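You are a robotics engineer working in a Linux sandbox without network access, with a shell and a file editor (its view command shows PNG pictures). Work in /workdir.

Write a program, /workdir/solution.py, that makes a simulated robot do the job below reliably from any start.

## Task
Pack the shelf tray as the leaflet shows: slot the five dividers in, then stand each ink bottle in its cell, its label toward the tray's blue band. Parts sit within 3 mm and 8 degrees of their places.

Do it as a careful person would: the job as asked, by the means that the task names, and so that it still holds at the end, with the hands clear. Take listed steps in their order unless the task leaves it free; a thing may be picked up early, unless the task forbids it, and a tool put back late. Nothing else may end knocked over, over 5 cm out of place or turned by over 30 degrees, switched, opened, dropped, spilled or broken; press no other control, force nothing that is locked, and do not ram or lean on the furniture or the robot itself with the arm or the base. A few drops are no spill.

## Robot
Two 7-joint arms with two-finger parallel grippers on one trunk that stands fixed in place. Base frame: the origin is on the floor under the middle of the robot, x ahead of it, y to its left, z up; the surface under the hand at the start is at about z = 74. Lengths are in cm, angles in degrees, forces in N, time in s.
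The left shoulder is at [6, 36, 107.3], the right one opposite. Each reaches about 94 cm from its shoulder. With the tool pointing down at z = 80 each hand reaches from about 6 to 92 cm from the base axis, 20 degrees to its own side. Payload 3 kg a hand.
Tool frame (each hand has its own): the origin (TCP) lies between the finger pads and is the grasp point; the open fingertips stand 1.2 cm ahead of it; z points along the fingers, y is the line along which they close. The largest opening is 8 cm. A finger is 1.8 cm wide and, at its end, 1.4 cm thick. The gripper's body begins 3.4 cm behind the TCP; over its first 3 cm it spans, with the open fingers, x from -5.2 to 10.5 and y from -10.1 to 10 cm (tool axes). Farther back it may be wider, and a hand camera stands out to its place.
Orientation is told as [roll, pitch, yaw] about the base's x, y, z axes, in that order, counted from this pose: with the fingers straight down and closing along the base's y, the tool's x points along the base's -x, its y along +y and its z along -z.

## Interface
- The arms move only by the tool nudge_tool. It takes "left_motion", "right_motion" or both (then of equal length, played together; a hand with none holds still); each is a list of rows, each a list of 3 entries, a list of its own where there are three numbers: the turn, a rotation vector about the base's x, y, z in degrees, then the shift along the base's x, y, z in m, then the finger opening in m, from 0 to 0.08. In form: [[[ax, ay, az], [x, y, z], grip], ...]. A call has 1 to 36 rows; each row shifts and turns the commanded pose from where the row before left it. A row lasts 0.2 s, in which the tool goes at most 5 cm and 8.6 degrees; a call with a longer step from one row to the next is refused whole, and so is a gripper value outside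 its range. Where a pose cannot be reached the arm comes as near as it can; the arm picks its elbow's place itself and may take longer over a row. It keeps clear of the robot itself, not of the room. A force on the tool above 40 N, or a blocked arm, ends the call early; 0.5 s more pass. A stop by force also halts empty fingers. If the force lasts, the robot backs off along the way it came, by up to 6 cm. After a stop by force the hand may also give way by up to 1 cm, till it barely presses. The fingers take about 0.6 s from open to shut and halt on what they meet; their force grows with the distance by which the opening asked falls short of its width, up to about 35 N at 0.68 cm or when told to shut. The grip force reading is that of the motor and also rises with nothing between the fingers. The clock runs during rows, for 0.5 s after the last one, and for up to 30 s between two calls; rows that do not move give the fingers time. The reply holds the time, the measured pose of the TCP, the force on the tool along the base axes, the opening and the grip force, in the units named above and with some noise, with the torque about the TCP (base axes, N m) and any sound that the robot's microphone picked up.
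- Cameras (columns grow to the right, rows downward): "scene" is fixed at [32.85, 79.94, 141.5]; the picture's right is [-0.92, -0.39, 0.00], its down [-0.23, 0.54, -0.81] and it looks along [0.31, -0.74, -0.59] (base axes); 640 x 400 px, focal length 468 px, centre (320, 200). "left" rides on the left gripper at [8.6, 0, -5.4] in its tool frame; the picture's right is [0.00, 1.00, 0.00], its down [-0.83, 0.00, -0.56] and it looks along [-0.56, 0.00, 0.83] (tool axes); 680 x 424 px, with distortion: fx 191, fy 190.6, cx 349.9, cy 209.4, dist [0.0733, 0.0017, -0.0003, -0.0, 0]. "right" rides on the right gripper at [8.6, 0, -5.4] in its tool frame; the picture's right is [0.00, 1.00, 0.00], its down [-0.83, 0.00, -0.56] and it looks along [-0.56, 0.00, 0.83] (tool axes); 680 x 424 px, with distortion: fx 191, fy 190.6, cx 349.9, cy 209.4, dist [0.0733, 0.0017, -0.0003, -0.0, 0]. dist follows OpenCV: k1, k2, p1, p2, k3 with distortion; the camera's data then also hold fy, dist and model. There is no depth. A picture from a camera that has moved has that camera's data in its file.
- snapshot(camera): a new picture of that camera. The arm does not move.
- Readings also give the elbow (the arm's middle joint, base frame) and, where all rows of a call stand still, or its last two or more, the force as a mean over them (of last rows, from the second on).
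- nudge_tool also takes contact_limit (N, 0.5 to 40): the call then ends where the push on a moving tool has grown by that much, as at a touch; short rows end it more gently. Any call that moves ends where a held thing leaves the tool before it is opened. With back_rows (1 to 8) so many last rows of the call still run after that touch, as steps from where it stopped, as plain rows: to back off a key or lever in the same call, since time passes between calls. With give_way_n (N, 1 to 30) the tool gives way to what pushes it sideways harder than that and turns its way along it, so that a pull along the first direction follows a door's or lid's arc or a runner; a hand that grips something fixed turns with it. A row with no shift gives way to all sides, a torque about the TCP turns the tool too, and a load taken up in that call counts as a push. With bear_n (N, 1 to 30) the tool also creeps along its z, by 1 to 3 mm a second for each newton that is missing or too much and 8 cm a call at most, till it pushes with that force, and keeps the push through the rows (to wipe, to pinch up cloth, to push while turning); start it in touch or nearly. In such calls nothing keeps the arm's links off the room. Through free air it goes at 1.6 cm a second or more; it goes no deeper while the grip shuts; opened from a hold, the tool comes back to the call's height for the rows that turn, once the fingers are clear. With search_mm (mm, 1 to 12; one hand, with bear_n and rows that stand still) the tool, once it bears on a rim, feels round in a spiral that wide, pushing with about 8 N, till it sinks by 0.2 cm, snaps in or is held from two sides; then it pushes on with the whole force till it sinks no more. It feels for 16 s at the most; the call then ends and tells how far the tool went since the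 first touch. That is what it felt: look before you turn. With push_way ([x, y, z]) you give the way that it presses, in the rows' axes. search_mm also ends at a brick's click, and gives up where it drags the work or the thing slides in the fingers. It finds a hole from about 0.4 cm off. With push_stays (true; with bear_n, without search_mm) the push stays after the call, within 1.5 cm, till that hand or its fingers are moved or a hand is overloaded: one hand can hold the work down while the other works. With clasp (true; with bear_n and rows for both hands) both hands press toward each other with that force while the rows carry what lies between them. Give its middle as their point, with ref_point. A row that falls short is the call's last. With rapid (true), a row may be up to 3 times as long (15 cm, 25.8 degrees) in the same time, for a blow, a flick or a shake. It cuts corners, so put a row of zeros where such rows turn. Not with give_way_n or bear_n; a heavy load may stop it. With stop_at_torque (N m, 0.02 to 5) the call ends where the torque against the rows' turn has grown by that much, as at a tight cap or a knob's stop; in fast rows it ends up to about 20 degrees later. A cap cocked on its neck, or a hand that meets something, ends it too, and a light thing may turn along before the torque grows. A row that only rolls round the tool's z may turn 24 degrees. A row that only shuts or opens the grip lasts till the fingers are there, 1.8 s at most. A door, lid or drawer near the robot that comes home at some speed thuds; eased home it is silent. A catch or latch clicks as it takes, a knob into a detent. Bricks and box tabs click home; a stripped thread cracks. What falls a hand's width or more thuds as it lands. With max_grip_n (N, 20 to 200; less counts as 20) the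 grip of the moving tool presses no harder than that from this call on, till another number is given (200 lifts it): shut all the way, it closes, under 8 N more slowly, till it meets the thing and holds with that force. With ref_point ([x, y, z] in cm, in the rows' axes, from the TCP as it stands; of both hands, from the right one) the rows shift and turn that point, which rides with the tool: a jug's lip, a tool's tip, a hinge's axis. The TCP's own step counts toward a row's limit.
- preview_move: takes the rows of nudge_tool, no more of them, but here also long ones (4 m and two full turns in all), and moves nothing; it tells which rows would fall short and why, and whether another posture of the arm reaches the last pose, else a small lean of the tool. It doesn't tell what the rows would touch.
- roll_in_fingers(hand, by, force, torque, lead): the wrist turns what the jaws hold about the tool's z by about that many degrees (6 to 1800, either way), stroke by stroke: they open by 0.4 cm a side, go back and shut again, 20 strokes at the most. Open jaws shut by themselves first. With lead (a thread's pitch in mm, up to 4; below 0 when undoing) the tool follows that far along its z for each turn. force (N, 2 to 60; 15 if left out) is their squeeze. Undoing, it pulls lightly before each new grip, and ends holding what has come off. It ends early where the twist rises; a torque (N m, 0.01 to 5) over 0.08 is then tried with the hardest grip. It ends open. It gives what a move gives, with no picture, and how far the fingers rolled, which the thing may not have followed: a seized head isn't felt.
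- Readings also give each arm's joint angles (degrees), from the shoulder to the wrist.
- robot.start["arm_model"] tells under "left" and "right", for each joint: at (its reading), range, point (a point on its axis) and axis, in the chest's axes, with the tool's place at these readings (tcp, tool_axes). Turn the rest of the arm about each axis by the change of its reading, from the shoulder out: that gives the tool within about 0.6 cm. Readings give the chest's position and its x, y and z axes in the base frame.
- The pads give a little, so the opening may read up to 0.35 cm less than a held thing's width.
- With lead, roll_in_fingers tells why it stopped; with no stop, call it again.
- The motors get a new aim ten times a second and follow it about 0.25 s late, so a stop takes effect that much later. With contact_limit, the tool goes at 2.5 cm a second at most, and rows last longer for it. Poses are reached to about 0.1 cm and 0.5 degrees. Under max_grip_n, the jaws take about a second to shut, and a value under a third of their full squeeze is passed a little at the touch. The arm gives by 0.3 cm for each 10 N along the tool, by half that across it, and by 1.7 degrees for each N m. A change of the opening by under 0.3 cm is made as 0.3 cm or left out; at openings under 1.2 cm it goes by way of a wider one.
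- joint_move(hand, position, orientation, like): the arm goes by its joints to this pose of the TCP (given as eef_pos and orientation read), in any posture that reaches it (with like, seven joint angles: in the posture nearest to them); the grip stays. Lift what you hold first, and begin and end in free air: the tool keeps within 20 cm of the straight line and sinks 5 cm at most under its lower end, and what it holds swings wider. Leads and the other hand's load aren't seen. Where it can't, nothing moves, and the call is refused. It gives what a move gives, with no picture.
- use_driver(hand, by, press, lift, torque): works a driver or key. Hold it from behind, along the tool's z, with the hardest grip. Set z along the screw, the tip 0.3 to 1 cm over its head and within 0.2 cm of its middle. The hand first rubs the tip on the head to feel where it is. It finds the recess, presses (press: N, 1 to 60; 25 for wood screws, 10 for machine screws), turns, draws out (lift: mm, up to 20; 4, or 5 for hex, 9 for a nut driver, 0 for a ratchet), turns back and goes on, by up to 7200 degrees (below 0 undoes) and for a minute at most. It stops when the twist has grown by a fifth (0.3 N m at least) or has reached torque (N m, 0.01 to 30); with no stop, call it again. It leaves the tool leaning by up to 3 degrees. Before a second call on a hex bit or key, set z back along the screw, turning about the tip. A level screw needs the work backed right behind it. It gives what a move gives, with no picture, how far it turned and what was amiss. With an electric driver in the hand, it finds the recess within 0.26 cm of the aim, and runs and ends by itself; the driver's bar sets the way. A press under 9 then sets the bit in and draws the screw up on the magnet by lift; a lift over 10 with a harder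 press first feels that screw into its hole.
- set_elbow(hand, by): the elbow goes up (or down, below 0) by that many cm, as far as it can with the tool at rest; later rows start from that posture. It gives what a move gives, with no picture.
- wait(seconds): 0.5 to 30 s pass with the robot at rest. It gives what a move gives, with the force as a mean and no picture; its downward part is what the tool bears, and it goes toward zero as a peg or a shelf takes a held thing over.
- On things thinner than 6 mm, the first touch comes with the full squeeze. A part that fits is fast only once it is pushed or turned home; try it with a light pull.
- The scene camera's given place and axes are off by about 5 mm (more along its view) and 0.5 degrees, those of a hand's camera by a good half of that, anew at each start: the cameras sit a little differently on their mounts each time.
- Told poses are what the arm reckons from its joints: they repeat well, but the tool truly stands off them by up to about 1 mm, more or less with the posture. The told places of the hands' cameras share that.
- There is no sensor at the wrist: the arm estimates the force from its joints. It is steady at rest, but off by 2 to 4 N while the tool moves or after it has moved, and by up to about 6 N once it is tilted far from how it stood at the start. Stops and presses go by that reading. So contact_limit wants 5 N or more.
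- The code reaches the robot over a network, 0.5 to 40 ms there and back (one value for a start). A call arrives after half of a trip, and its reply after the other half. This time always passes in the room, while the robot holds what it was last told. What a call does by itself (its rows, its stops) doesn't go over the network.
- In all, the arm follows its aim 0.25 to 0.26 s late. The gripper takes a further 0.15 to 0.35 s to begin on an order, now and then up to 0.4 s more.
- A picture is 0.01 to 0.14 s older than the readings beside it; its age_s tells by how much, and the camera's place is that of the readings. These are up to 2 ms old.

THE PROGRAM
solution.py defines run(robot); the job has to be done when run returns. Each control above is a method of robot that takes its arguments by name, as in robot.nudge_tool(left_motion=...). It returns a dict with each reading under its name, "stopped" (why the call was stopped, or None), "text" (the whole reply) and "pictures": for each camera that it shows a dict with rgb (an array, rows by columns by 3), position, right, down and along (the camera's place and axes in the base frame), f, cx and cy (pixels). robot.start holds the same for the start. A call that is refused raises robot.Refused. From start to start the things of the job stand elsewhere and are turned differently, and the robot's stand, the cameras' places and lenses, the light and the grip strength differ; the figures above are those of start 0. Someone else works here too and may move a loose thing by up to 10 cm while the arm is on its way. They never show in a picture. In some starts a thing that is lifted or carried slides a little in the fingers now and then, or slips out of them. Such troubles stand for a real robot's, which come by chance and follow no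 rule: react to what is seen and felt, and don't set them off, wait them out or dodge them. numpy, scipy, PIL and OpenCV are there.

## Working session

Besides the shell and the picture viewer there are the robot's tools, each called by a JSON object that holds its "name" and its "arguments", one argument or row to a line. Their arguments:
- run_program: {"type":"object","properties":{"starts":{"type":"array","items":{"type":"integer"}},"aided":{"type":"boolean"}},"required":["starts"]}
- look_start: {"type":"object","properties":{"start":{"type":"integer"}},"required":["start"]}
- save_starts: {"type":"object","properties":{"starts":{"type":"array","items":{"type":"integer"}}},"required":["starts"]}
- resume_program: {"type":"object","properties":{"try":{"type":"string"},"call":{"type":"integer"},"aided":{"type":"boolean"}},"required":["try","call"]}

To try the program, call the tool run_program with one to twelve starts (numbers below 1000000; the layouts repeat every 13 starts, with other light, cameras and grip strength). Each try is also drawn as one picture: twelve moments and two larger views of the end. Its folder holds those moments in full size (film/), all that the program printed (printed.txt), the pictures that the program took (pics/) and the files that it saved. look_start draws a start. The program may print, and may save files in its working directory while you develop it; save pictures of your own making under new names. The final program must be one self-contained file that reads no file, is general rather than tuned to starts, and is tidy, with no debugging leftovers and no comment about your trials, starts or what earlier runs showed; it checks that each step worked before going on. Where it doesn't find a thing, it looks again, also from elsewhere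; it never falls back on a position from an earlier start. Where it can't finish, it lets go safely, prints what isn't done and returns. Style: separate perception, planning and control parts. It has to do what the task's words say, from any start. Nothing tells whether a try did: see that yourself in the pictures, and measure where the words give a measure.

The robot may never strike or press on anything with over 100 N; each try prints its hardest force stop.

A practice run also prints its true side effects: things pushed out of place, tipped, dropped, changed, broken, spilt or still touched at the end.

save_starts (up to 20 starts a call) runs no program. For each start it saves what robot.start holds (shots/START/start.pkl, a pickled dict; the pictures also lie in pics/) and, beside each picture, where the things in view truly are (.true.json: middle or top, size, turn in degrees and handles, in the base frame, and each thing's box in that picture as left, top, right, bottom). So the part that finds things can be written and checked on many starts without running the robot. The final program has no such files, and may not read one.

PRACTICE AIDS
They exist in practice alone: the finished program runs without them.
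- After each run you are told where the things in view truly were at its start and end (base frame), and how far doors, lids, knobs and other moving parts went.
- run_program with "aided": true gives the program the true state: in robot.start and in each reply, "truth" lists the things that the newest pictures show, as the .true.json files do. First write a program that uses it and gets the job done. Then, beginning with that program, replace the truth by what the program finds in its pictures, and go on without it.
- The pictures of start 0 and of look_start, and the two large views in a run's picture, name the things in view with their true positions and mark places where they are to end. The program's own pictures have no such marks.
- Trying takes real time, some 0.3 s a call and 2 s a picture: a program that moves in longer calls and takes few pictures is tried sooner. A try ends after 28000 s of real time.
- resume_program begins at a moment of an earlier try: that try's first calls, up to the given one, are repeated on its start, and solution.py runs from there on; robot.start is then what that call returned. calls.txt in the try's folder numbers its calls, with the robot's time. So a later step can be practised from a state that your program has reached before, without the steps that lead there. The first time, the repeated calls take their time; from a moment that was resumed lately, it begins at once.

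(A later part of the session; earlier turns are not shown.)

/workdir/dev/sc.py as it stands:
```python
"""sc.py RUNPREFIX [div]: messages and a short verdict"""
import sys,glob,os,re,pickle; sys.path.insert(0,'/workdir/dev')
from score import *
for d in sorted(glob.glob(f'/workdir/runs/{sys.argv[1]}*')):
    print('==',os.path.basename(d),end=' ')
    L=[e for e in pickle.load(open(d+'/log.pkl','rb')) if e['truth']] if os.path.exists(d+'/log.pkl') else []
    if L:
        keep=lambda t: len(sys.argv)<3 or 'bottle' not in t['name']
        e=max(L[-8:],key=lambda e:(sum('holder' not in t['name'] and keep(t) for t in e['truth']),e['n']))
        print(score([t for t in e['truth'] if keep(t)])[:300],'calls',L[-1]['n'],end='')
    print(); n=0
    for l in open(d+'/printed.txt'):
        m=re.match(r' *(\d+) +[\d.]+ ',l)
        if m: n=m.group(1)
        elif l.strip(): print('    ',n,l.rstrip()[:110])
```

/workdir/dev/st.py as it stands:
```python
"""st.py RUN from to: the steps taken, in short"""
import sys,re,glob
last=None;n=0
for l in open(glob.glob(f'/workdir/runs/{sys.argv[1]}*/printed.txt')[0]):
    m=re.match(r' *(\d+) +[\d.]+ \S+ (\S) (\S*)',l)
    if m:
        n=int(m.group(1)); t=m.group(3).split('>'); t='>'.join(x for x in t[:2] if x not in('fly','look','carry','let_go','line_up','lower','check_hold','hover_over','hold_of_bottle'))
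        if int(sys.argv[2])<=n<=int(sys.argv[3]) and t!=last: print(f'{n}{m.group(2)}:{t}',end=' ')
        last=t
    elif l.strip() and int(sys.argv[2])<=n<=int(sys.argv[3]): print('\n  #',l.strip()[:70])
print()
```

```bash
cd /workdir && python dev/sc.py 028 | grep -v -e "cpu" -e "is packed"; for s in 160 162 165; do python dev/st.py 028_start$s 38 400 | cut -c1-900; done
```

```text
== 028_start156 
== 028_start157 
== 028_start158 
== 028_start159 
== 028_start160 
== 028_start161 
== 028_start162 
     249 Setback: the blue bottle slipped out of the fingers.
     260 Setback: the blue bottle slipped out of the fingers.
== 028_start163 
     215 Setback: the green bottle slipped out of the fingers.
== 028_start164 
== 028_start165 
     198 Setback: the orange bottle slipped out of the fingers.
== 028_start167 
== 028_start168 
38l:take 44l:pack 51l:inspect 53l:locate>search_round 55l:take 61l:pack 68l:take 74l:pack 81l:take 87l:pack 94l:take 100l:pack 109l:inspect 111l:take 119r:pack 126r:take 132r:pack 139r:read_label>use 140l:read_label 146l:take 152l:pack 159l:take 165l:pack 172l:read_label>use 173r:read_label 181r:take 187r:pack 194r:take 200r:pack 207r:take 215l:pack 222l:take 229r:pack 236r:take 243r:pack 250r:take 256r:stand 263r:read_label 265r:take 271r:pack 278r:inspect 283r:finish 
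  # The tray is packed.

  # cpu 51

39r:take 46l:pack 53l:inspect 55l:locate>search_round 57l:take 63l:pack 70l:take 76l:pack 83l:take 89l:pack 96l:take 102l:pack 109l:inspect 112l:take 119r:pack 126r:take 132r:pack 139r:take 145r:pack 152r:read_label 154r:take 160r:pack 167r:take 173r:pack 181r:take 187r:stand 194r:read_label 196r:take 203r:pack 211r:take 219l:pack 226l:take 234r:pack 243r:take 249r:pack 
  # Setback: the blue bottle slipped out of the fingers.
250r:empty_hand 253r: 254r:take 260r:pack 
  # Setback: the blue bottle slipped out of the fingers.
261r:empty_hand 264r: 265r:take 271r:pack 278r:take 285l:pack 292l:inspect 296l:finish 
  # The tray is packed.

  # cpu 51

38l:take 44l:pack 51l:inspect 53l:take 59l:pack 66l:take 72l:pack 79l:take 85l:pack 92l:take 98l:pack 105l:inspect 107l:take 113l:pack 120l:take 126l:pack 133l:take 140r:pack 149r:read_label 153r:take 159r:pack 166r:take 172r:pack 179r:take 185r:pack 192r:take 198r:pack 
  # Setback: the orange bottle slipped out of the fingers.
199r:empty_hand 202r: 203r:locate>search_round 212r:pick_up_bottle>move_away 239l:read_label 242l:take 249l:pack 256l:take 263r:pack 270r:take 276r:pack 286r:take 292r:stand 299r:read_label 301r:take 307r:pack 315r:inspect 322r:finish 
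  # The tray is packed.

  # cpu 62
```

```bash
cd /workdir && ls && cat mk.sh && wc -l src/*.py && python3 dev/lint.py 2>&1 | head -50
```

```text
dev
lay.py
mk.sh
pics
runs
shots
solution.py
src
start0
v
#!/bin/bash
cd /workdir; cat src/[0-9]*.py "$@" > solution.py; python -c "import ast;ast.parse(open('solution.py').read())"; wc -l solution.py
   127 src/0_head.py
   192 src/1_view.py
   176 src/2_card.py
   221 src/3_bottle.py
   158 src/4_table.py
   247 src/4_zstray.py
   344 src/5_world.py
   435 src/6_plan.py
   125 src/7_control.py
   260 src/8_job.py
   473 src/9_pack.py
  2758 total
undefined {}
unused []
attr? {'X', 'Y', 'CENTRE', 'STEP'}
```

```bash
cd /workdir && cat src/0_head.py src/1_view.py src/2_card.py
```

```text
"""Packs the shelf tray: five dividers into their slots, then ten ink bottles into their cells.

Lengths are in cm and angles in degrees; frames are 4 x 4 matrices in the robot's base frame.
The file has four parts: perception, planning, control, and the job that ties them together.
"""
import contextlib
import copy
import functools
from dataclasses import dataclass, field

import cv2
import numpy as np
from scipy import ndimage
from scipy.spatial.transform import Rotation, Slerp

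# ======================================================================================
# The parts and the robot
# ======================================================================================

TABLE_Z = 74.0

# Tray frame: origin under the middle of the tray, x along it, the blue band on the -y wall.
TRAY_HALF = np.array([12.65, 5.15])
TRAY_HEIGHT, TRAY_FLOOR = 4.0, 0.4
CARD = 0.3
SLOTS_X = (-7.5, -2.5, 2.5, 7.5)
COLUMNS_X = (-10.0, -5.0, 0.0, 5.0, 10.0)
ROWS_Y = (2.5, -2.5)                # the leaflet fills the back row first
COLOURS = ("red", "orange", "green", "blue", "purple")

# Divider frame: origin in the middle of the foot, x along the card.
DIVIDER_HEIGHT = 3.6
LONG_HALF, SHORT_HALF = 13.2, 5.7
EAR_LENGTH, EAR_HEIGHT = 0.9, 1.8
SLOT_MOUTH = 0.9

# Bottle frame: origin in the middle of the foot, the label on the -y face.
BOTTLE_HALF, BOTTLE_CORNER = 2.2, 2.9      # from its axis to a face, and to one of its blunt edges
SHOULDER_HEIGHT = 5.8
BOTTLE_HEIGHT = 7.8
CAP_RADIUS = 1.4

HANDS = ("left", "right")
SIDE = {"left": 1.0, "right": -1.0}
SHOULDER = {"left": np.array([6.0, 36.0, 107.3]), "right": np.array([6.0, -36.0, 107.3])}
WRIST_BEHIND, WRIST_ASIDE = 20.7, 8.8       # from the TCP to the wrist's joint, along and across the tool
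LEAST_REACH, FULL_REACH = 28.0, 70.8        # from the shoulder to the wrist's joint
TWIST_MIDDLE, FULL_TWIST = {"left": -45.0, "right": 45.0}, 150.0
CROSS_REACH = 28.0                          # how far a hand may go to the other one's side
TOOL_DOWN = np.diag([-1.0, 1.0, -1.0])


# ======================================================================================
# Geometry
# ======================================================================================

def wrap(angle, period=360.0):
    return (angle + period / 2) % period - period / 2


def turn(rotvec):
    return Rotation.from_rotvec(rotvec, degrees=True).as_matrix()


def turn_of(matrix):
    return Rotation.from_matrix(matrix[:3, :3]).as_rotvec(degrees=True)


def rigid(position, rotation):
    out = np.eye(4)
    out[:3, :3], out[:3, 3] = rotation, position
    return out


def frame(x=0.0, y=0.0, z=0.0, yaw=0.0):
    c, s = np.cos(np.radians(yaw)), np.sin(np.radians(yaw))
    return np.array([[c, -s, 0, x], [s, c, 0, y], [0, 0, 1, z], [0, 0, 0, 1.0]])


def tool_frame(position, yaw, tilt=0.0):
    """The tool pointing down, heading at yaw, its fingers leaning ahead by tilt."""
    return rigid(position, frame(yaw=yaw)[:3, :3] @ turn([0, -tilt, 0]) @ TOOL_DOWN)


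def inverse(pose):
    return rigid(-pose[:3, 3] @ pose[:3, :3], pose[:3, :3].T)


def apply(pose, points):
    return np.asarray(points, float) @ pose[:3, :3].T + pose[:3, 3]


def raised(pose, height):
    return frame(z=height) @ pose


def yaw_of(pose):
    """Heading taken from the y axis, which a lean of the tool leaves level."""
    return np.degrees(np.arctan2(-pose[0, 1], pose[1, 1]))


def turned_like(pose, other, period=180):
    """A pose turned by whole periods so that it heads most nearly like another."""
    return pose @ frame(yaw=period * np.round((yaw_of(other) - yaw_of(pose)) / period))


def gap(a, b):
    """Distance and angle between two frames."""
    return np.linalg.norm(a[:3, 3] - b[:3, 3]), np.linalg.norm(turn_of(inverse(a) @ b))


def grid(*axes):
    return np.stack(np.meshgrid(*axes, indexing="ij"), -1).reshape(-1, len(axes))


def span(low, high, step):
    return np.linspace(low, high, max(2, int(np.ceil((high - low) / step)) + 1))


def between(a, b, share):
    return rigid(a[:3, 3] + share * (b - a)[:3, 3], turn(share * turn_of(b @ inverse(a))) @ a[:3, :3])


# What goes where in the tray, in the leaflet's order.
DIVIDER_PLACES = [("long", frame(z=TRAY_FLOOR))] + [("short", frame(x, 0, TRAY_FLOOR, 90)) for x in SLOTS_X]
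BOTTLE_PLACES = [(colour, frame(x, y, TRAY_FLOOR)) for y in ROWS_Y for colour, x in zip(COLOURS, COLUMNS_X)]


# ======================================================================================
# Perception: pictures
# ======================================================================================

CAMERA_MOUNT = rigid([8.6, 0.0, -5.4], turn([0, -34.208, 0]) @ turn([0, 0, 90]))
LAST_CLEAR_ROW = 362        # below it a hand's camera sees the gripper's body
# Each colour's hue, half its range, and the least saturation that sets it apart from grey and card.
HUES = {"red": (355.0, 12.0, 0.12), "orange": (19.0, 7.0, 0.22), "green": (138.0, 25.0, 0.06),
        "blue": (229.0, 10.0, 0.06), "purple": (280.0, 20.0, 0.06), "brown": (33.0, 10.0, 0.2)}


@dataclass
class Block:
    """A box with rounded upright edges; half is measured to the outside."""
    pose: np.ndarray
    half: tuple
    radius: float = 0.0

    def entry(self, starts, ends):
        """The share of each straight way at which it enters the block; 1 or more if it doesn't."""
        back = inverse(self.pose)
        starts = apply(back, starts)
        way = apply(back, ends) - starts
        way = np.where(np.abs(way) < 1e-9, 1e-9, way)
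        a, b = (-np.array(self.half) - starts) / way, (np.array(self.half) - starts) / way
        enter, leave = np.minimum(a, b).max(-1), np.maximum(a, b).min(-1)
        return np.where((enter < leave) & (leave > 0), enter, 1.0)

    def surface(self, step):
        """Points all over its faces."""
        points = grid(*(span(-half, half, step) for half in self.half))
        points = points[np.isclose(np.abs(points), self.half).any(1)]
        core = np.clip(points[:, :2], self.radius - np.array(self.half[:2]), np.array(self.half[:2]) - self.radius)
        out = points[:, :2] - core
        points[:, :2] = core + out * np.minimum(1, self.radius / (np.linalg.norm(out, axis=1, keepdims=True) + 1e-9))
        return apply(self.pose, points)

    def distance(self, points):
        q = np.abs(apply(inverse(self.pose), points)) - self.half
        side = q[..., :2] + self.radius
        flat = np.linalg.norm(np.maximum(side, 0), axis=-1) + np.minimum(side.max(-1), 0) - self.radius
        both = np.stack([flat, q[..., 2]], -1)
        return np.linalg.norm(np.maximum(both, 0), axis=-1) + np.minimum(both.max(-1), 0)


def finger_blocks(tool, opening):
    blocks = []
    for side in (-1, 1):
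        blocks.append(Block(tool @ frame(0, side * (opening / 2 + 0.7), 0.1), (1.05, 0.85, 1.25)))
        blocks.append(Block(tool @ frame(0, side * (opening / 2 + 1.6), -2.3), (1.25, 1.3, 1.3)))
    return blocks


class Mount:
    """How far a hand's camera truly sits from where it is told to be."""

    def __init__(self):
        self.error = np.eye(4)


class View:
    """One picture of a hand's camera, balanced so that the table top is neutral and of brightness 1."""

    def __init__(self, picture, mount, opening):
        u, _, v = np.linalg.svd(np.array([picture[k] for k in ("right", "down", "along")], float).T)
        self.told = rigid(picture["position"], u @ v)
        self.tool = self.told @ inverse(CAMERA_MOUNT)
        self.mount, self.opening = mount, opening
        self.focal = np.array([picture["f"], picture.get("fy", picture["f"])], float)
        self.centre = np.array([picture["cx"], picture["cy"]], float)
        self.lens = np.array(picture.get("dist", np.zeros(5)), float)
        self.rgb = self._balanced(np.asarray(picture["rgb"], np.float32))
        self.fingers = finger_blocks(self.tool, opening)

    @staticmethod
    def _balanced(rgb):
        pixels = rgb[:LAST_CLEAR_ROW:4, ::4].reshape(-1, 3) + 1
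        light = pixels.mean(1)
        grey = (np.ptp(pixels, axis=1) < 0.3 * light) & (light > 0.3 * np.percentile(light, 90))
        pixels = pixels[grey] if grey.sum() > 100 else pixels
        warmth = pixels[:, 0] / pixels[:, 2]
        return rgb / np.median(pixels[warmth <= np.percentile(warmth, 60)], axis=0)

    def from_tool(self):
        """The same picture with the tool's frame in place of the base frame."""
        view = copy.copy(self)
        view.told, view.tool, view.fingers = CAMERA_MOUNT, np.eye(4), finger_blocks(np.eye(4), self.opening)
        return view

    @property
    def pose(self):
        return self.told @ self.mount.error

    @property
    def eye(self):
        return self.pose[:3, 3]

    def project(self, points):
        q = apply(inverse(self.pose), points)
        depth = np.maximum(q[..., 2], 1e-3 + 0.2 * np.hypot(q[..., 0], q[..., 1]))
        x, y = q[..., 0] / depth, q[..., 1] / depth
        k1, k2, p1, p2, k3 = self.lens
        r = x * x + y * y
        grow = 1 + r * (k1 + r * (k2 + r * k3))
        bent = (x * grow + 2 * p1 * x * y + p2 * (r + 2 * x * x), y * grow + p1 * (r + 2 * y * y) + 2 * p2 * x * y)
        return np.stack(bent, -1) * self.focal + self.centre

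    def rays(self, pixels):
        """Unit vectors from the eye through a list of pixels."""
        matrix = np.array([[self.focal[0], 0, self.centre[0]], [0, self.focal[1], self.centre[1]], [0, 0, 1]])
        flat = cv2.undistortPoints(np.reshape(pixels, (-1, 1, 2)).astype(float), matrix, self.lens)[:, 0]
        rays = np.column_stack([flat, np.ones(len(flat))]) @ self.pose[:3, :3].T
        return rays / np.linalg.norm(rays, axis=1, keepdims=True)

    def inside(self, pixels, margin=3):
        u, v = pixels[..., 0], pixels[..., 1]
        return (u > margin) & (u < self.rgb.shape[1] - 1 - margin) & (v > margin) & (v < LAST_CLEAR_ROW)

    def sees(self, points, blocks=()):
        seen = self.inside(self.project(points))
        for block in [*self.fingers, *blocks]:
            seen &= block.entry(self.eye, points) >= 1
        return seen

    def sample(self, pixels, image=None):
        """Values of the picture, or of a map made from it, at an array of pixels."""
        image = self.rgb if image is None else image
        flat = pixels.reshape(-1, 2).astype(np.float32)
        padded = np.resize(flat, (-(-len(flat) // 256), 256, 2))
        values = cv2.remap(image, padded, None, cv2.INTER_LINEAR, borderMode=cv2.BORDER_REPLICATE)
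        return values.reshape(-1, *image.shape[2:])[:len(flat)].reshape(pixels.shape[:-1] + image.shape[2:])

    def colours(self, points):
        return self.sample(self.project(points))


def hue_of(rgb):
    """Hue in degrees and saturation of an array of colours."""
    hsv = cv2.cvtColor(np.ascontiguousarray(rgb, np.float32).reshape(1, -1, 3), cv2.COLOR_RGB2HSV)
    return hsv[0, :, 0].reshape(rgb.shape[:-1]), hsv[0, :, 1].reshape(rgb.shape[:-1])


def ramp(value, low, high):
    return np.clip((value - low) / (high - low), 0, 1)


def likeness(rgb, colour, faint=0.12):
    """From 0 to 1: how well each pixel fits a named colour."""
    hue, saturation = hue_of(rgb)
    middle, width, least = HUES[colour]
    value, faint = rgb.max(-1), max(faint, least)
    return (ramp(np.abs(wrap(hue - middle)), width + 4, width)
            * ramp(saturation * value / (value + 0.08), faint, 2 * faint))


@dataclass
class Marks:
    """Points of a model, each with the line in one picture on which it was found."""
    view: View
    points: np.ndarray
    pixels: np.ndarray
    normals: np.ndarray
    sigma: np.ndarray

    def misses(self, pose):
        return ((self.view.project(apply(pose, self.points)) - self.pixels) * self.normals).sum(1) / self.sigma


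@dataclass
class Fit:
    pose: np.ndarray
    share: float        # of the model's marks in sight, how many agree
    count: int          # how many are in sight


def solve(misses, start, spread, rounds=4):
    """Robust least squares; spread tells how far each unknown is expected to lie from zero."""
    x, spread = np.array(start, float), np.asarray(spread, float)
    for _ in range(rounds):
        r = misses(x)
        slope = np.stack([(misses(x + step) - r) / 1e-3 for step in 1e-3 * np.eye(len(x))], 1)
        weight = 1 / (1 + (r / 2.5) ** 2)
        normal = slope.T @ (slope * weight[:, None]) + np.diag(spread ** -2.0)
        x -= np.linalg.solve(normal, slope.T @ (weight * r) + x / spread ** 2)
    return x


def shifted(pose, x):
    """A pose moved in its own axes, by x, y and yaw or by three shifts and a rotation vector."""
    return pose @ (frame(x[0], x[1], 0, x[2]) if len(x) == 3 else rigid(x[:3], turn(x[3:])))


# ======================================================================================
# Perception: the tray and the dividers, by the flutes that show on their cut edges
# ======================================================================================

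FLUTE_PITCH = 0.765
FLUTES_ASIDE = (-0.08, -0.075)      # the pattern lies off the middle of the card


def strips_along(a, b, pieces):
    """Straight pieces of a cut edge, as rows of middle and half-length vector."""
    a, b = np.array(a, float), np.array(b, float)
    return [(a + (b - a) * (k + 0.5) / pieces, (b - a) / pieces / 2 * 0.86) for k in range(pieces)]


def rim_strips():
    x, y = TRAY_HALF - CARD / 2
    strips = [strip for side in (-1, 1) for strip in strips_along((-x, side * y, 0), (x, side * y, 0), 5)
              + strips_along((side * x, -y, 0), (side * x, y, 0), 2)]
    return moved_strips(frame(*FLUTES_ASIDE, TRAY_HEIGHT), np.array(strips))


def top_strips(long):
    x = 12.5 if long else 5.0
    return np.array(strips_along((-x, 0, DIVIDER_HEIGHT), (x, 0, DIVIDER_HEIGHT), 5 if long else 2))


def moved_strips(pose, strips):
    return np.stack([apply(pose, strips[:, 0]), strips[:, 1] @ pose[:3, :3].T], 1)


def flute_marks(view, pose, strips, search, blocks=()):
    """Finds each strip's chequered pattern sideways of its place. Also counts the strips that should show."""
    along = np.linspace(-1, 1, 49)
    aside = np.arange(-search - 0.3, search + 0.301, 0.04)
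    length = np.linalg.norm(strips[:, 1], axis=1)
    normal = np.cross([0, 0, 1], strips[:, 1]) / length[:, None]
    line = strips[:, None, 0] + along[None, :, None] * strips[:, None, 1]
    seen = view.sees(apply(pose, line) + [0, 0, 0.05], blocks)
    patch = view.colours(apply(pose, line[:, None] + aside[None, :, None, None] * normal[:, None, None]))
    red = patch[..., 0]
    contrast = red / (red.mean((1, 2), keepdims=True) + 0.15)
    weight = ndimage.gaussian_filter1d(seen * 1.0, 2, axis=1, mode="constant") * seen
    weight /= weight.sum(1, keepdims=True) + 1e-9
    contrast -= (contrast * weight[:, None]).sum(2, keepdims=True)

    def amplitude(pitch):
        wave = np.exp(2j * np.pi * along * length[:, None] / pitch) * weight
        return np.abs((contrast * wave[:, None]).sum(2))

    strength = amplitude(FLUTE_PITCH)
    clutter = (amplitude(FLUTE_PITCH * 1.6) + amplitude(FLUTE_PITCH * 0.7)) / 2
    strength = ndimage.gaussian_filter1d(strength, 2.0, axis=1)
    rows = np.arange(len(strips))
    best = strength[:, 6:-6].argmax(1) + 6
    low, peak, high = (strength[rows, best + k] for k in (-1, 0, 1))
    offset = aside[best] + 0.04 * np.clip((high - low) / (2 * (2 * peak - low - high) + 1e-9), -1, 1)
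    middle = (line * weight[..., None]).sum(1)
    found_at = apply(pose, middle + offset[:, None] * normal)
    pixels = view.project(found_at)
    way = view.project(found_at + 0.1 * (strips[:, 1] / length[:, None]) @ pose[:3, :3].T) - pixels
    normals = way[:, ::-1] * [1, -1] / (np.linalg.norm(way, axis=1, keepdims=True) + 1e-9)
    across = np.abs(((view.project(found_at + 0.1 * normal @ pose[:3, :3].T) - pixels) * normals).sum(1))
    expected = (seen.mean(1) > 0.55) & (np.minimum(across, np.linalg.norm(way, axis=1)) > 0.55)
    clutter = ndimage.uniform_filter1d(clutter, 7, axis=1)[rows, best]
    found = (seen.mean(1) > 0.55) & (peak > 0.008) & (peak > 2.5 * clutter) & (peak >= np.maximum(low, high))
    sigma = 0.12 + 0.6 * clutter / (peak + 1e-9) + 0.01 * across * 10
    marks = Marks(view, middle[found], pixels[found], normals[found], sigma[found])
    return marks, (found | expected).sum()


def fit_strips(views, pose, strips, blocks=(), searches=(0.8, 0.3), spread=(1.0, 1.0, 5.0)):
    """Slides a thing on the table until its cut edges lie on the flutes that the views show."""
    x = np.zeros(3)
    for search in searches:
        hits = [flute_marks(view, shifted(pose, x), strips, search, blocks) for view in views]

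        def misses(x):
            return np.concatenate([marks.misses(shifted(pose, x)) for marks, _ in hits])

        x = solve(misses, x, spread, rounds=6)
    count = sum(count for _, count in hits)
    return Fit(shifted(pose, x), (np.abs(misses(x)) < 5).sum() / max(2, count), count)


def calibrate(views, pose, strips, blocks=()):
    """Finds the error of one camera's mount, and the tray's pose, from views taken with the hand turned."""
    mount = views[0].mount
    x = np.zeros(9)

    def misses(x):
        mount.error = shifted(np.eye(4), x[3:])
        return np.concatenate([marks.misses(shifted(pose, x[:3])) for marks in hits])

    for search in (1.0, 0.5, 0.25):
        hits = [flute_marks(view, shifted(pose, x[:3]), strips, search, blocks)[0] for view in views]
        x = solve(misses, x, (1, 1, 3, 0.3, 0.3, 0.3, 0.3, 0.3, 0.3), rounds=6)
        agreeing = (np.abs(misses(x)) < 4).sum()
    return Fit(shifted(pose, x[:3]), agreeing / (len(views) * len(strips)), agreeing)


def divider_half(kind):
    return LONG_HALF if kind == "long" else SHORT_HALF


def divider_blocks(pose, kind):
    half = divider_half(kind)
    return [Block(pose @ frame(z=DIVIDER_HEIGHT / 2), (half - EAR_LENGTH, CARD / 2, DIVIDER_HEIGHT / 2)),
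            Block(pose @ frame(z=DIVIDER_HEIGHT - EAR_HEIGHT / 2), (half, CARD / 2, EAR_HEIGHT / 2))]


@dataclass
class Hold:
    """A part's pose in the tool's frame, where the camera can't follow it."""
    pose: np.ndarray

    def measure(self, views):
        return True


def flutes_shift(view, kind, pose):
    """How far along itself a held divider is from a pose in the tool's frame: its flutes stop at its ends and slots."""
    half, step = divider_half(kind), 0.04
    xs, ys = np.arange(-half - 3, half + 3, step), np.arange(-0.26, 0.27, 0.02)
    points = apply(pose, grid(xs, ys, (DIVIDER_HEIGHT,))).reshape(len(xs), len(ys), 3)
    pixels = view.project(apply(view.tool, points))
    usable = view.inside(pixels, 8).all(1) & (points[:, 0, 0] > 1.6)
    light = np.log(view.sample(pixels)[..., 0] + 0.1)
    across = light[:, 6:] - light[:, :-6]
    across = np.abs(across - ndimage.uniform_filter1d(across, round(FLUTE_PITCH / step), axis=0))
    chequer = ndimage.uniform_filter1d(across, 3, axis=1)[usable].max(1)
    chequer = np.minimum(chequer / (ndimage.uniform_filter1d(chequer, 15).max() + 1e-9), 1) - 0.5
    shifts = np.arange(-2.4, 2.41, step)
    along = xs[usable] - shifts[:, None]
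    in_slot = (kind == "long") & (np.abs(along[..., None] - SLOTS_X).min(-1) < SLOT_MOUTH / 2)
    return shifts[(((np.abs(along) < half) & ~in_slot) @ chequer - 0.1 * np.abs(shifts)).argmax()]


class DividerHold(Hold):
    """Follows a divider in the fingers by the pattern on its top edge, which the camera sees end on."""

    def __init__(self, view, kind, pose):
        shift = flutes_shift(view, kind, pose)
        self.first = self.pose = pose @ frame(shift * (abs(shift) > 0.42))
        half = divider_half(kind)
        edge = grid(np.arange(-half, half, 0.06), (0,), (DIVIDER_HEIGHT,))
        self.edge = apply(self.pose, edge)
        distance = np.linalg.norm(self.edge - CAMERA_MOUNT[:3, 3], axis=1)
        self.usable = view.inside(view.project(apply(view.tool, self.edge)), 8) & (np.abs(self.edge[:, 0]) > 1.8) & (distance < 15)
        self.pattern = self._pattern(view, self.edge)

    def _pattern(self, view, edges):
        across = cv2.blur(view.rgb[..., 0], (3, 1))
        light = np.log(view.sample(view.project(apply(view.tool, edges)), across) + 0.1)
        light = np.clip(light - ndimage.gaussian_filter1d(light, 8, axis=-1), -0.5, 0.5)[..., self.usable]
        return light / (np.linalg.norm(light, axis=-1, keepdims=True) + 1e-9)

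    def measure(self, views):
        """Updates the divider's pose in the tool's frame; tells whether the pictures showed it."""
        def slide(x):
            return rigid([x[0], 0, x[1]], turn([0, x[2], 0]))

        def match(tries):
            edges = np.array([apply(slide(x), self.edge) for x in tries])
            alike = np.mean([self._pattern(view, edges) @ self.pattern for view in views], axis=0)
            return alike - 0.03 * np.linalg.norm(tries / [0.5, 0.5, 5], axis=1)

        best = np.zeros(3)
        if match(best[None])[0] < 0.9:
            for scale in (1.0, 0.25, 0.06):
                tries = best + scale * grid(np.linspace(-0.9, 0.9, 13), np.linspace(-0.9, 0.9, 13), np.linspace(-12, 12, 17))
                best = tries[match(tries).argmax()]
        shown = match(best[None])[0] > 0.6
        if shown:
            self.pose = slide(best) @ self.first
        return shown
```

```bash
cd /workdir && cat src/3_bottle.py src/4_table.py
```

```text
# ======================================================================================
# Perception: the bottles, by their coloured outlines, cap tops and labels
# ======================================================================================

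BODY_ROUNDING = 0.5
DISC_RADIUS = 0.98
EDGE_INSET = 0.7        # pixels by which a glossy thing's colour ends short of its outline
LABEL_LOW, LABEL_HIGH = 2.16, 4.41
LABEL_PAPER = np.array([1.06, 1.0, 0.93])
LABEL_SURE = 0.4        # the evidence that settles a face; one close, square look gives 1
MIRRORING = ("green", "purple")     # glass that mirrors brown card changes its hue, but still steps toward it


def bottle_blocks(pose):
    cap = (BOTTLE_HEIGHT - SHOULDER_HEIGHT) / 2
    return [Block(pose @ frame(z=SHOULDER_HEIGHT / 2), (BOTTLE_HALF, BOTTLE_HALF, SHOULDER_HEIGHT / 2), BODY_ROUNDING),
            Block(pose @ frame(z=SHOULDER_HEIGHT + cap), (CAP_RADIUS, CAP_RADIUS, cap), CAP_RADIUS)]


def disc_outline():
    outs = np.array([frame(yaw=yaw)[:3, 0] for yaw in range(0, 360, 36)])
    return np.array([DISC_RADIUS * outs + [0, 0, BOTTLE_HEIGHT], np.cross([0, 0, 1], outs), outs])


def bottle_outline(eye, labelled):
    """Where the colour ends for an eye in the bottle's frame: points, their tangents and outward ways."""
    half = np.array([BOTTLE_HALF, BOTTLE_HALF, SHOULDER_HEIGHT / 2]) - BODY_ROUNDING
    axes, rows = np.eye(3), []
    for k in range(3):
        for a, b in grid((-1, 1), (-1, 1))[..., None] * axes[[k - 1, k - 2]]:
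            middle = (a + b) * half + [0, 0, SHOULDER_HEIGHT / 2]
            out = np.cross(axes[k], middle - eye)
            out *= np.sign(out @ (a + b)) / np.linalg.norm(out)
            if min(out @ a, out @ b) > -0.05:
                rows += [(middle + t * half * axes[k] + BODY_ROUNDING * out, axes[k], out)
                         for t in (-0.9, -0.45, 0, 0.45, 0.9)]
    if eye[2] - BOTTLE_HEIGHT > 0.3 * np.linalg.norm(eye[:2]):
        rows += list(disc_outline().transpose(1, 0, 2))
    if labelled and -eye[1] - BOTTLE_HALF > 0.3 * np.linalg.norm(eye[::2] - [0, LABEL_HIGH]):
        for x in (-1.3, 0, 1.3):
            rows += [((x, -BOTTLE_HALF, LABEL_LOW), axes[0], axes[2]), ((x, -BOTTLE_HALF, LABEL_HIGH), axes[0], -axes[2])]
    return np.array(rows).reshape(-1, 3, 3).transpose(1, 0, 2)


def edge_marks(view, colour, pose, outline, search, blocks=()):
    """Finds where a colour ends, up to search cm from each point of an outline. Also counts those in sight."""
    points, tangents, outs = outline
    placed = apply(pose, points)
    seen = view.sees(placed, blocks)
    if not seen.any():
        return Marks(view, np.zeros((0, 3)), np.zeros((0, 2)), np.zeros((0, 2)), np.zeros(0)), 0
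    points, placed = points[seen], placed[seen]
    pixels = view.project(placed)
    way = view.project(placed + 0.05 * tangents[seen] @ pose[:3, :3].T) - pixels
    normals = way[:, ::-1] * [1, -1] / (np.linalg.norm(way, axis=1, keepdims=True) + 1e-9)
    normals *= np.sign(((view.project(placed + 0.05 * outs[seen] @ pose[:3, :3].T) - pixels) * normals).sum(1))[:, None]
    reach = max(2.0, search * view.focal[0] / np.linalg.norm(placed - view.eye, axis=1).mean())
    steps = np.arange(-np.ceil(reach) - 3, np.ceil(reach) + 3.1, 0.5)
    line = pixels[:, None] + steps[None, :, None] * normals[:, None]
    rgb = sum(view.sample(line + k * (normals[:, ::-1] * [1, -1])[:, None]) for k in (-1, 0, 1)) / 3
    like = likeness(ndimage.uniform_filter1d(rgb, 3, axis=1), colour, faint=0.06)
    tint = rgb - rgb.mean(-1, keepdims=True)
    across = tint[:, :-10] - tint[:, 10:]
    across /= np.linalg.norm(across, axis=-1, keepdims=True) + 1e-6
    fall = ((tint[:, 3:-7] - tint[:, 7:-3]) * across).sum(-1)
    inner = np.maximum(like[:, :-10], like[:, 2:-8])
    if colour in MIRRORING:
        inner = np.maximum(inner, ramp(np.abs(wrap(hue_of(across + 1)[0] - HUES[colour][0])), 45, 30))
    gate = inner * (1 - 0.9 * like[:, 10:])
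    crest = (fall[:, 1:-1] >= np.maximum(fall[:, :-2], fall[:, 2:])) * (fall * gate)[:, 1:-1]
    best = (crest * np.exp(-0.5 * (steps[6:-6] / reach) ** 2)).argmax(1) + 1
    rows = np.arange(len(points))
    low, peak, high = (fall[rows, best + k] for k in (-1, 0, 1))
    offset = steps[best + 5] + 0.5 * np.clip((high - low) / (2 * (2 * peak - low - high) + 1e-9), -1, 1)
    found = (crest[rows, best - 1] > 0.015) & (gate[rows, best] > 0.3)
    marks = Marks(view, points[found], (pixels + (offset[:, None] + EDGE_INSET) * normals)[found], normals[found],
                  0.25 + 0.02 / peak[found])
    return marks, len(points)


def own_cap(pose):
    return Block(pose @ frame(z=6.7), (1.3, 1.3, 1.0))


def fit_outline(views, colour, outline, place, spread, blocks=(), searches=(0.8, 0.4, 0.2)):
    """Fits the pose place(x) to the views; outline(view, pose) gives the points at which the colour ends."""
    x = np.zeros(len(spread))
    for search in searches:
        pose = place(x)
        hits = [edge_marks(view, colour, pose, outline(view, pose), search, [own_cap(pose), *blocks]) for view in views]

        def misses(x):
            pose = place(x)
            return np.concatenate([marks.misses(pose) for marks, _ in hits])

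        x = solve(misses, x, spread)
    count = sum(count for _, count in hits)
    return Fit(place(x), (np.abs(misses(x)) < 3).sum() / max(12, count), count)


def fit_bottle(views, colour, pose, spread, blocks=(), labelled=False, searches=(0.8, 0.4, 0.2)):
    """Fits a bottle near a pose: on its level if spread has three entries, freely if it has six."""
    def outline(view, pose):
        return bottle_outline(apply(inverse(pose), view.eye), labelled)

    middle = frame(z=BOTTLE_HEIGHT / 2)
    return fit_outline(views, colour, outline, lambda x: shifted(pose @ middle, x) @ inverse(middle), spread, blocks, searches)


def colours_facing(view, pose, points, normals, blocks):
    """The colours of those points of a thing's surface that face the camera and are not hidden."""
    rays, placed = apply(inverse(pose), view.eye) - points, apply(pose, points)
    facing = (rays * normals).sum(1) > 0.25 * np.linalg.norm(rays, axis=1)
    return view.colours(placed)[facing & view.sees(placed, blocks)]


def lacks_cap(view, pose, blocks=()):
    """Whether a picture is plainly light where a bottle's black cap would be."""
    outs = disc_outline()[2]
    points = np.vstack([radius * outs + [0, 0, z] for radius, z in ((CAP_RADIUS, 6.6), (CAP_RADIUS, 7.3), (1.2, 7.8))])
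    normals = np.vstack([outs, outs, 0 * outs + [0, 0, 1]])
    rgb = colours_facing(view, pose, points, normals, [bottle_blocks(pose)[0], *blocks])
    return len(rgb) >= 8 and np.percentile(rgb.max(1), 25) > 0.7


def bottle_filling(view, colour, pose, blocks=()):
    """How much of a bottle's coloured surface is in sight, and how well the picture fits there."""
    band = grid((-1.2, 0, 1.2), (-BOTTLE_HALF,), (1.3, 4.9))
    points = np.vstack([apply(frame(yaw=yaw), band) for yaw in (0, 90, 180, 270)]
                       + [grid((-x, x), (-x, x), (z,)) for x, z in ((1.55, SHOULDER_HEIGHT), (0.4, BOTTLE_HEIGHT))])
    normals = np.repeat([[0, -1, 0], [1, 0, 0], [0, 1, 0], [-1, 0, 0], [0, 0, 1]], [6, 6, 6, 6, 8], axis=0)
    rgb = colours_facing(view, pose, points, normals, [own_cap(pose), *blocks])
    fits = len(rgb) > 0 and not lacks_cap(view, pose, blocks)
    return len(rgb) / 14, likeness(rgb, colour).mean() if fits else 0.0


def label_likeness(rgb, colour):
    """From 0 to 1: how like printed paper some pixels are. Glass that mirrors the table is pale, but even and tinted."""
    light = rgb.mean(1) + 0.02
    tint = 0.82 * np.cos(np.radians(HUES[colour][0] - np.array([0, 120, 240])))
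    tinted = np.median((rgb / light[:, None] - LABEL_PAPER) @ tint)
    pale = ((hue_of(rgb)[1] < 0.25) & (rgb.max(1) > 0.25)).mean()
    return ramp(pale, 0.3, 0.6) * ramp(tinted, 0.06, 0.03) * ramp(np.log(light).std(), 0.06, 0.11)


def label_evidence(view, colour, pose, blocks=()):
    """For each of the four faces, from -y round by +x: above 0 where the label shows, below 0 where it doesn't."""
    evidence = np.zeros(4)
    for k in range(4):
        face = pose @ frame(yaw=90 * k)
        label = apply(face, grid(np.linspace(-1.25, 1.25, 11), (-BOTTLE_HALF,), np.linspace(2.6, 4.1, 7)))
        ray = view.eye - label.mean(0)
        slant, distance = -face[:3, 1] @ ray / np.linalg.norm(ray), np.linalg.norm(ray)
        seen = view.sees(label, blocks)
        if slant < 0.2 or seen.mean() < 0.25:
            continue
        rgb = view.colours(label)[seen]
        coloured = likeness(rgb, colour).mean()
        weight = seen.mean() * ramp(slant, 0.2, 0.5) * min(1.0, (25 / distance) ** 2)
        evidence[k] = weight * (ramp(coloured, 0.35, 0.15) * label_likeness(rgb, colour) - ramp(coloured, 0.5, 0.8))
    return evidence


def cap_tops(view, step=0.2):
    """Guesses at standing bottles: coloured discs in dark rings, at the height of a cap. Rows of colour, x, y."""
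    xs, ys = (np.arange(c - 32, c + 32, step) for c in view.eye[:2])
    plane = grid(xs, ys, [TABLE_Z + BOTTLE_HEIGHT]).reshape(len(xs), len(ys), 3)
    pixels = view.project(plane)
    rgb = view.sample(pixels)
    rise = view.eye[2] - plane[0, 0, 2]
    usable = view.inside(pixels, 6) & (np.linalg.norm(plane - view.eye, axis=-1) < 2.6 * rise)
    radius = np.linalg.norm(grid(*[np.arange(-8, 9) * step] * 2), axis=1).reshape(17, 17)

    def mean(image, low, high):
        kernel = ((radius >= low) & (radius < high)).astype(np.float32)
        return cv2.filter2D(image.astype(np.float32), -1, kernel / kernel.sum())

    value = rgb.max(-1)
    dark = ramp(mean(value, 1.15, 1.4) / (mean(value, 0, 0.85) + 0.01), 0.95, 0.45)
    guesses = []
    for colour in COLOURS:
        score = mean(likeness(rgb, colour), 0, 0.85) * dark * usable
        peaks = np.argwhere((score > 0.35) & (score == ndimage.maximum_filter(score, 15)))
        guesses += [(score[i, j], colour, xs[i], ys[j]) for i, j in peaks]
    return [guess[1:] for guess in sorted(guesses, reverse=True)[:24]]


def fit_standing(views, colour, pose, blocks=()):
    """The best fit of an upright bottle near a pose; its yaw is only known to a quarter turn."""
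    fits = [fit_bottle(views, colour, pose @ frame(yaw=yaw), (1, 1, 30), blocks) for yaw in (0, 30, 60)]
    return max(fits, key=lambda fit: fit.share)


class BottleHold(Hold):
    """Follows a bottle in the fingers by its outline as the camera saw it at the grasp."""

    def __init__(self, view, colour, pose, labelled):
        self.colour = colour
        self.first = self.pose = inverse(view.tool) @ pose
        points, tangents, outs = outline = bottle_outline(apply(inverse(pose), view.eye), labelled)
        marks, _ = edge_marks(view, colour, pose, outline, 0.2, [own_cap(pose)])
        found = (points[:, None] == marks.points).all(2).any(1)
        ahead = Marks(view, marks.points + 0.1 * outs[found], marks.pixels, marks.normals, marks.sigma)
        off = 0.1 * marks.misses(pose) / (marks.misses(pose) - ahead.misses(pose))
        self.outline = np.array([marks.points + off[:, None] * outs[found], tangents[found], outs[found]])[:, np.abs(off) < 0.2]

    def measure(self, views):
        """Updates the bottle's pose in the tool's frame; tells whether the pictures showed it."""
        def place(x):
            return rigid([x[0], 0, x[1]], turn([0, x[2], 0])) @ self.first @ frame(yaw=x[3])

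        views = [view.from_tool() for view in views]
        fits = [fit_outline(views, self.colour, lambda *_: self.outline, place, spread, (), searches)
                for spread, searches in (((0.03, 0.03, 0.3, 0.4), (0.1,)), ((0.1, 0.1, 1.5, 1.5), (0.3, 0.2, 0.1)),
                                         ((0.4, 0.4, 6.0, 6.0), (1.0, 0.6, 0.3, 0.15)))]
        best = max(zip(fits, (0.12, 0.08, 0.0)), key=lambda pair: pair[0].share + pair[1])[0]
        if best.share > 0.4:
            self.pose = best.pose
        return best.share > 0.4


# ======================================================================================
# Perception: where things are on the table
# ======================================================================================

MAP_STEP = 0.25
MAP_X, MAP_Y = np.arange(24, 110, MAP_STEP), np.arange(-62, 66, MAP_STEP)

# Rack frame: origin on the table under the long divider's slot, x along that slot.
RACK_THICKNESS, RAIL_HEIGHT = 0.8, 2.6
RACK_MIDDLE, RACK_HALF = (0.0, -7.0), (13.5, 8.5)
RACK_SLOTS = [frame(z=RACK_THICKNESS)] + [frame(x, -9.5, RACK_THICKNESS, 90) for x in (-7.5, -2.0, 3.5, 9.0)]

# Leaflet frame: origin in the middle of its front foot, y toward its back.
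LEAFLET_HALF, LEAFLET_LEAN, LEAFLET_LENGTH = 21.2, 20.0, 30.0


def in_work_area(points):
    return (points[..., 0] > 28) & (points[..., 0] < 100) & (np.abs(points[..., 1]) < 56)


def brownness(rgb):
    hue, saturation = hue_of(rgb)
    return ramp(np.abs(hue - 33), 12, 7) * ramp(saturation, 0.3, 0.42)


def paperness(rgb):
    return ramp((rgb[..., 0] - rgb[..., 2]) / (rgb[..., 0] + 0.05), 0.04, 0.09) * ramp(hue_of(rgb)[1], 0.35, 0.28)


def thin_lines(rgb):
    """Thin dark brown lines on a pale ground, as the tray's rim looks from afar."""
    blue = np.log(cv2.GaussianBlur(rgb[..., 2], (0, 0), 0.6) + 0.05)
    groove = cv2.morphologyEx(blue, cv2.MORPH_BLACKHAT, np.ones((5, 5)))
    warm = ramp((rgb[..., 0] - rgb[..., 2]) / (rgb[..., 0] + 0.05), 0.05, 0.2)
    return ramp(groove, 0.02, 0.2) * warm * ramp(cv2.blur(brownness(rgb), (11, 11)), 0.8, 0.5)


def table_map(views, height, feature):
    """A feature of the pictures, laid on a level plane over the table and averaged over the views."""
    plane = grid(MAP_X, MAP_Y, [TABLE_Z + height]).reshape(len(MAP_X), len(MAP_Y), 3)
    total, weights = 0.0, 0.02
    for view in views:
        distance = np.linalg.norm(plane - view.eye, axis=-1)
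        steep = (view.eye[2] - TABLE_Z - height) / distance
        seen = np.repeat(np.repeat(view.sees(plane[::4, ::4]), 4, 0), 4, 1)[:len(MAP_X), :len(MAP_Y)]
        weight = seen * steep * (steep > 0.35) * np.minimum(1, 25 / distance) ** 2
        total, weights = total + weight * feature(view.colours(plane)), weights + weight
    return (total / weights).astype(np.float32)


def map_distance(block):
    return block.distance(grid(MAP_X, MAP_Y, [TABLE_Z])).reshape(len(MAP_X), len(MAP_Y))


def best_places(image, plus, minus, yaws, count):
    """Poses at which a map is high on one set of points and low on another, the best first, with scores."""
    size = int(np.linalg.norm(np.vstack([plus, minus]), axis=1).max() / MAP_STEP) + 2
    best, best_yaw = np.full(image.shape, -1.0), np.zeros(image.shape)
    for yaw in yaws:
        kernel = np.zeros((2 * size + 1, 2 * size + 1), np.float32)
        for points, sign in ((plus, 1), (minus, -1)):
            cells = np.rint(points @ frame(yaw=yaw)[:2, :2].T / MAP_STEP).astype(int) + size
            np.add.at(kernel, tuple(cells.T), sign / len(points))
        score = cv2.filter2D(image, -1, cv2.GaussianBlur(kernel, (0, 0), 0.8), borderType=cv2.BORDER_CONSTANT)
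        best_yaw[score > best] = yaw
        best = np.maximum(best, score)
    peaks = sorted(np.argwhere(best == ndimage.maximum_filter(best, 13)).tolist(), key=lambda p: -best[tuple(p)])
    return [(frame(MAP_X[i], MAP_Y[j], TABLE_Z, best_yaw[i, j]), best[i, j]) for i, j in peaks[:count]]


def rectangle(half_x, half_y):
    """Points round a rectangle, as many on a short side as on a long one."""
    steps = np.linspace(-1, 1, 80)
    return np.vstack([grid(steps * half_x, (-half_y, half_y)), grid((-half_x, half_x), steps * half_y)])


def tray_guesses(views):
    half = TRAY_HALF - CARD / 2
    flanks = np.vstack([rectangle(*half + 0.9), rectangle(*half + 1.2), rectangle(*half - 0.9)])
    lines = np.sqrt(table_map(views, TRAY_HEIGHT, thin_lines))
    return [pose for pose, _ in best_places(lines, rectangle(*half), flanks, np.arange(0, 180, 2), 4)]


def band_evidence(view, tray, blocks=()):
    """Above 0 where the picture shows the blue band on the tray's -y wall or none on the other."""
    evidence = 0.0
    for sign, pose in ((1, tray), (-1, tray @ frame(yaw=180))):
        ends = (-11, -10, -9, -8.2, 8.2, 9, 10, 11)
        points = apply(pose, grid(ends, (-TRAY_HALF[1],), np.arange(0.2, 2.7, 0.3))).reshape(len(ends), -1, 3)
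        rays = view.eye - points[:, 3]
        slant = rays @ -pose[:3, 1] / np.linalg.norm(rays, axis=1)
        rgb = view.colours(points)
        blue = ramp(((rgb[..., 2] - rgb[..., 0]) / (rgb[..., 2] + 0.05)).max(1), 0.14, 0.28)
        evidence += sign * (view.sees(points, blocks).all(1) * ramp(slant, 0.15, 0.4) * (blue - 0.35)).mean()
    return evidence


def rack_guesses(brown):
    """Poses of the middle of the rack's board, but for a half turn."""
    half = np.array(RACK_HALF)
    board = np.vstack([rectangle(*half - inset) for inset in (0.5, 1.0, 2.0, 5.0)])
    around = np.vstack([rectangle(*half + outset) for outset in (0.5, 1.0, 2.0)])
    return [pose for pose, _ in best_places(brown, board, around, np.arange(0, 180, 2), 3)]


def fit_rack(views, middle):
    """Fits the full rack by the dividers in its slots."""
    strips = np.vstack([moved_strips(frame(*FLUTES_ASIDE) @ slot, top_strips(k == 0)) for k, slot in enumerate(RACK_SLOTS)])
    fits = [fit_strips(views, middle @ frame(yaw=yaw) @ inverse(frame(*RACK_MIDDLE)), strips, (), (1.4, 0.6, 0.3))
            for yaw in (0, 180)]
    return max(fits, key=lambda fit: fit.share)


def board_outline(view, rack):
    """Where the rack's board ends in a picture: points, their tangents and outward ways."""
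    eye, rows = apply(inverse(rack @ frame(*RACK_MIDDLE)), view.eye), []
    for out in (frame(yaw=yaw)[:3, 0] for yaw in range(0, 360, 90)):
        tangent = np.cross([0, 0, 1], out)
        reach, length = np.abs(out[:2]) @ RACK_HALF, np.abs(tangent[:2]) @ RACK_HALF
        middle = reach * out + [*RACK_MIDDLE, RACK_THICKNESS * (eye @ out < reach)]
        rows += [(middle + along * tangent, tangent, out) for along in span(1 - length, length - 1, 2)]
    return np.array(rows).transpose(1, 0, 2)


def fit_board(views, rack, blocks):
    """Fits the rack near a pose by the outline of its board."""
    return fit_outline(views, "brown", board_outline, lambda x: shifted(rack, x), (2, 2, 8), blocks, (2.0, 1.0, 0.4, 0.2))


def fit_tray(views, guesses, blocks=()):
    """The guess at the tray, refined, with which the most of its rim agrees."""
    fits = [fit_strips(views, pose, rim_strips(), blocks, searches, (3, 3, 5))
            for pose in guesses for searches in ((1.2, 0.6), (4.0, 1.2, 0.6))]
    return max(fits, key=lambda fit: fit.share * fit.count)


def leaflet_blocks(views, tray):
    across = np.linspace(-1, 1, 60) * (LEAFLET_HALF - 0.5)
    beside = grid((-LEAFLET_HALF - 1, LEAFLET_HALF + 1), np.linspace(0, 2, 10))
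    paper = table_map(views, 0, paperness) * (map_distance(Block(tray, (*TRAY_HALF, 1))) > 4)
    pose, score = best_places(paper, grid(across, (0.4, 0.8, 1.5, 3)),
                              np.vstack([grid(across, (-0.4, -0.8, -1.5)), beside]), np.arange(-130, -49, 2), 1)[0]
    slab = pose @ rigid([0, 0, 0], turn([-LEAFLET_LEAN, 0, 0])) @ frame(0, 4, LEAFLET_LENGTH / 2)
    return [Block(slab, (LEAFLET_HALF + 1, 4, LEAFLET_LENGTH / 2))] if score > 0.3 else []


def carton_blocks(brown, rack):
    """Large brown things other than the rack."""
    places = grid(MAP_X, MAP_Y, [TABLE_Z])
    away = map_distance(Block(rack @ frame(*RACK_MIDDLE), (*RACK_HALF, 1))) > 10
    labels, count = ndimage.label(ndimage.binary_opening((cv2.blur(brown, (17, 17)) > 0.5) & away, np.ones((17, 17))))
    blocks = []
    for k in range(1, count + 1):
        middle, size, angle = cv2.minAreaRect(places[labels.ravel() == k, :2].astype(np.float32))
        blocks.append(Block(frame(*middle, TABLE_Z + 6, angle), (size[0] / 2 + 1, size[1] / 2 + 1, 6)))
    return blocks
```

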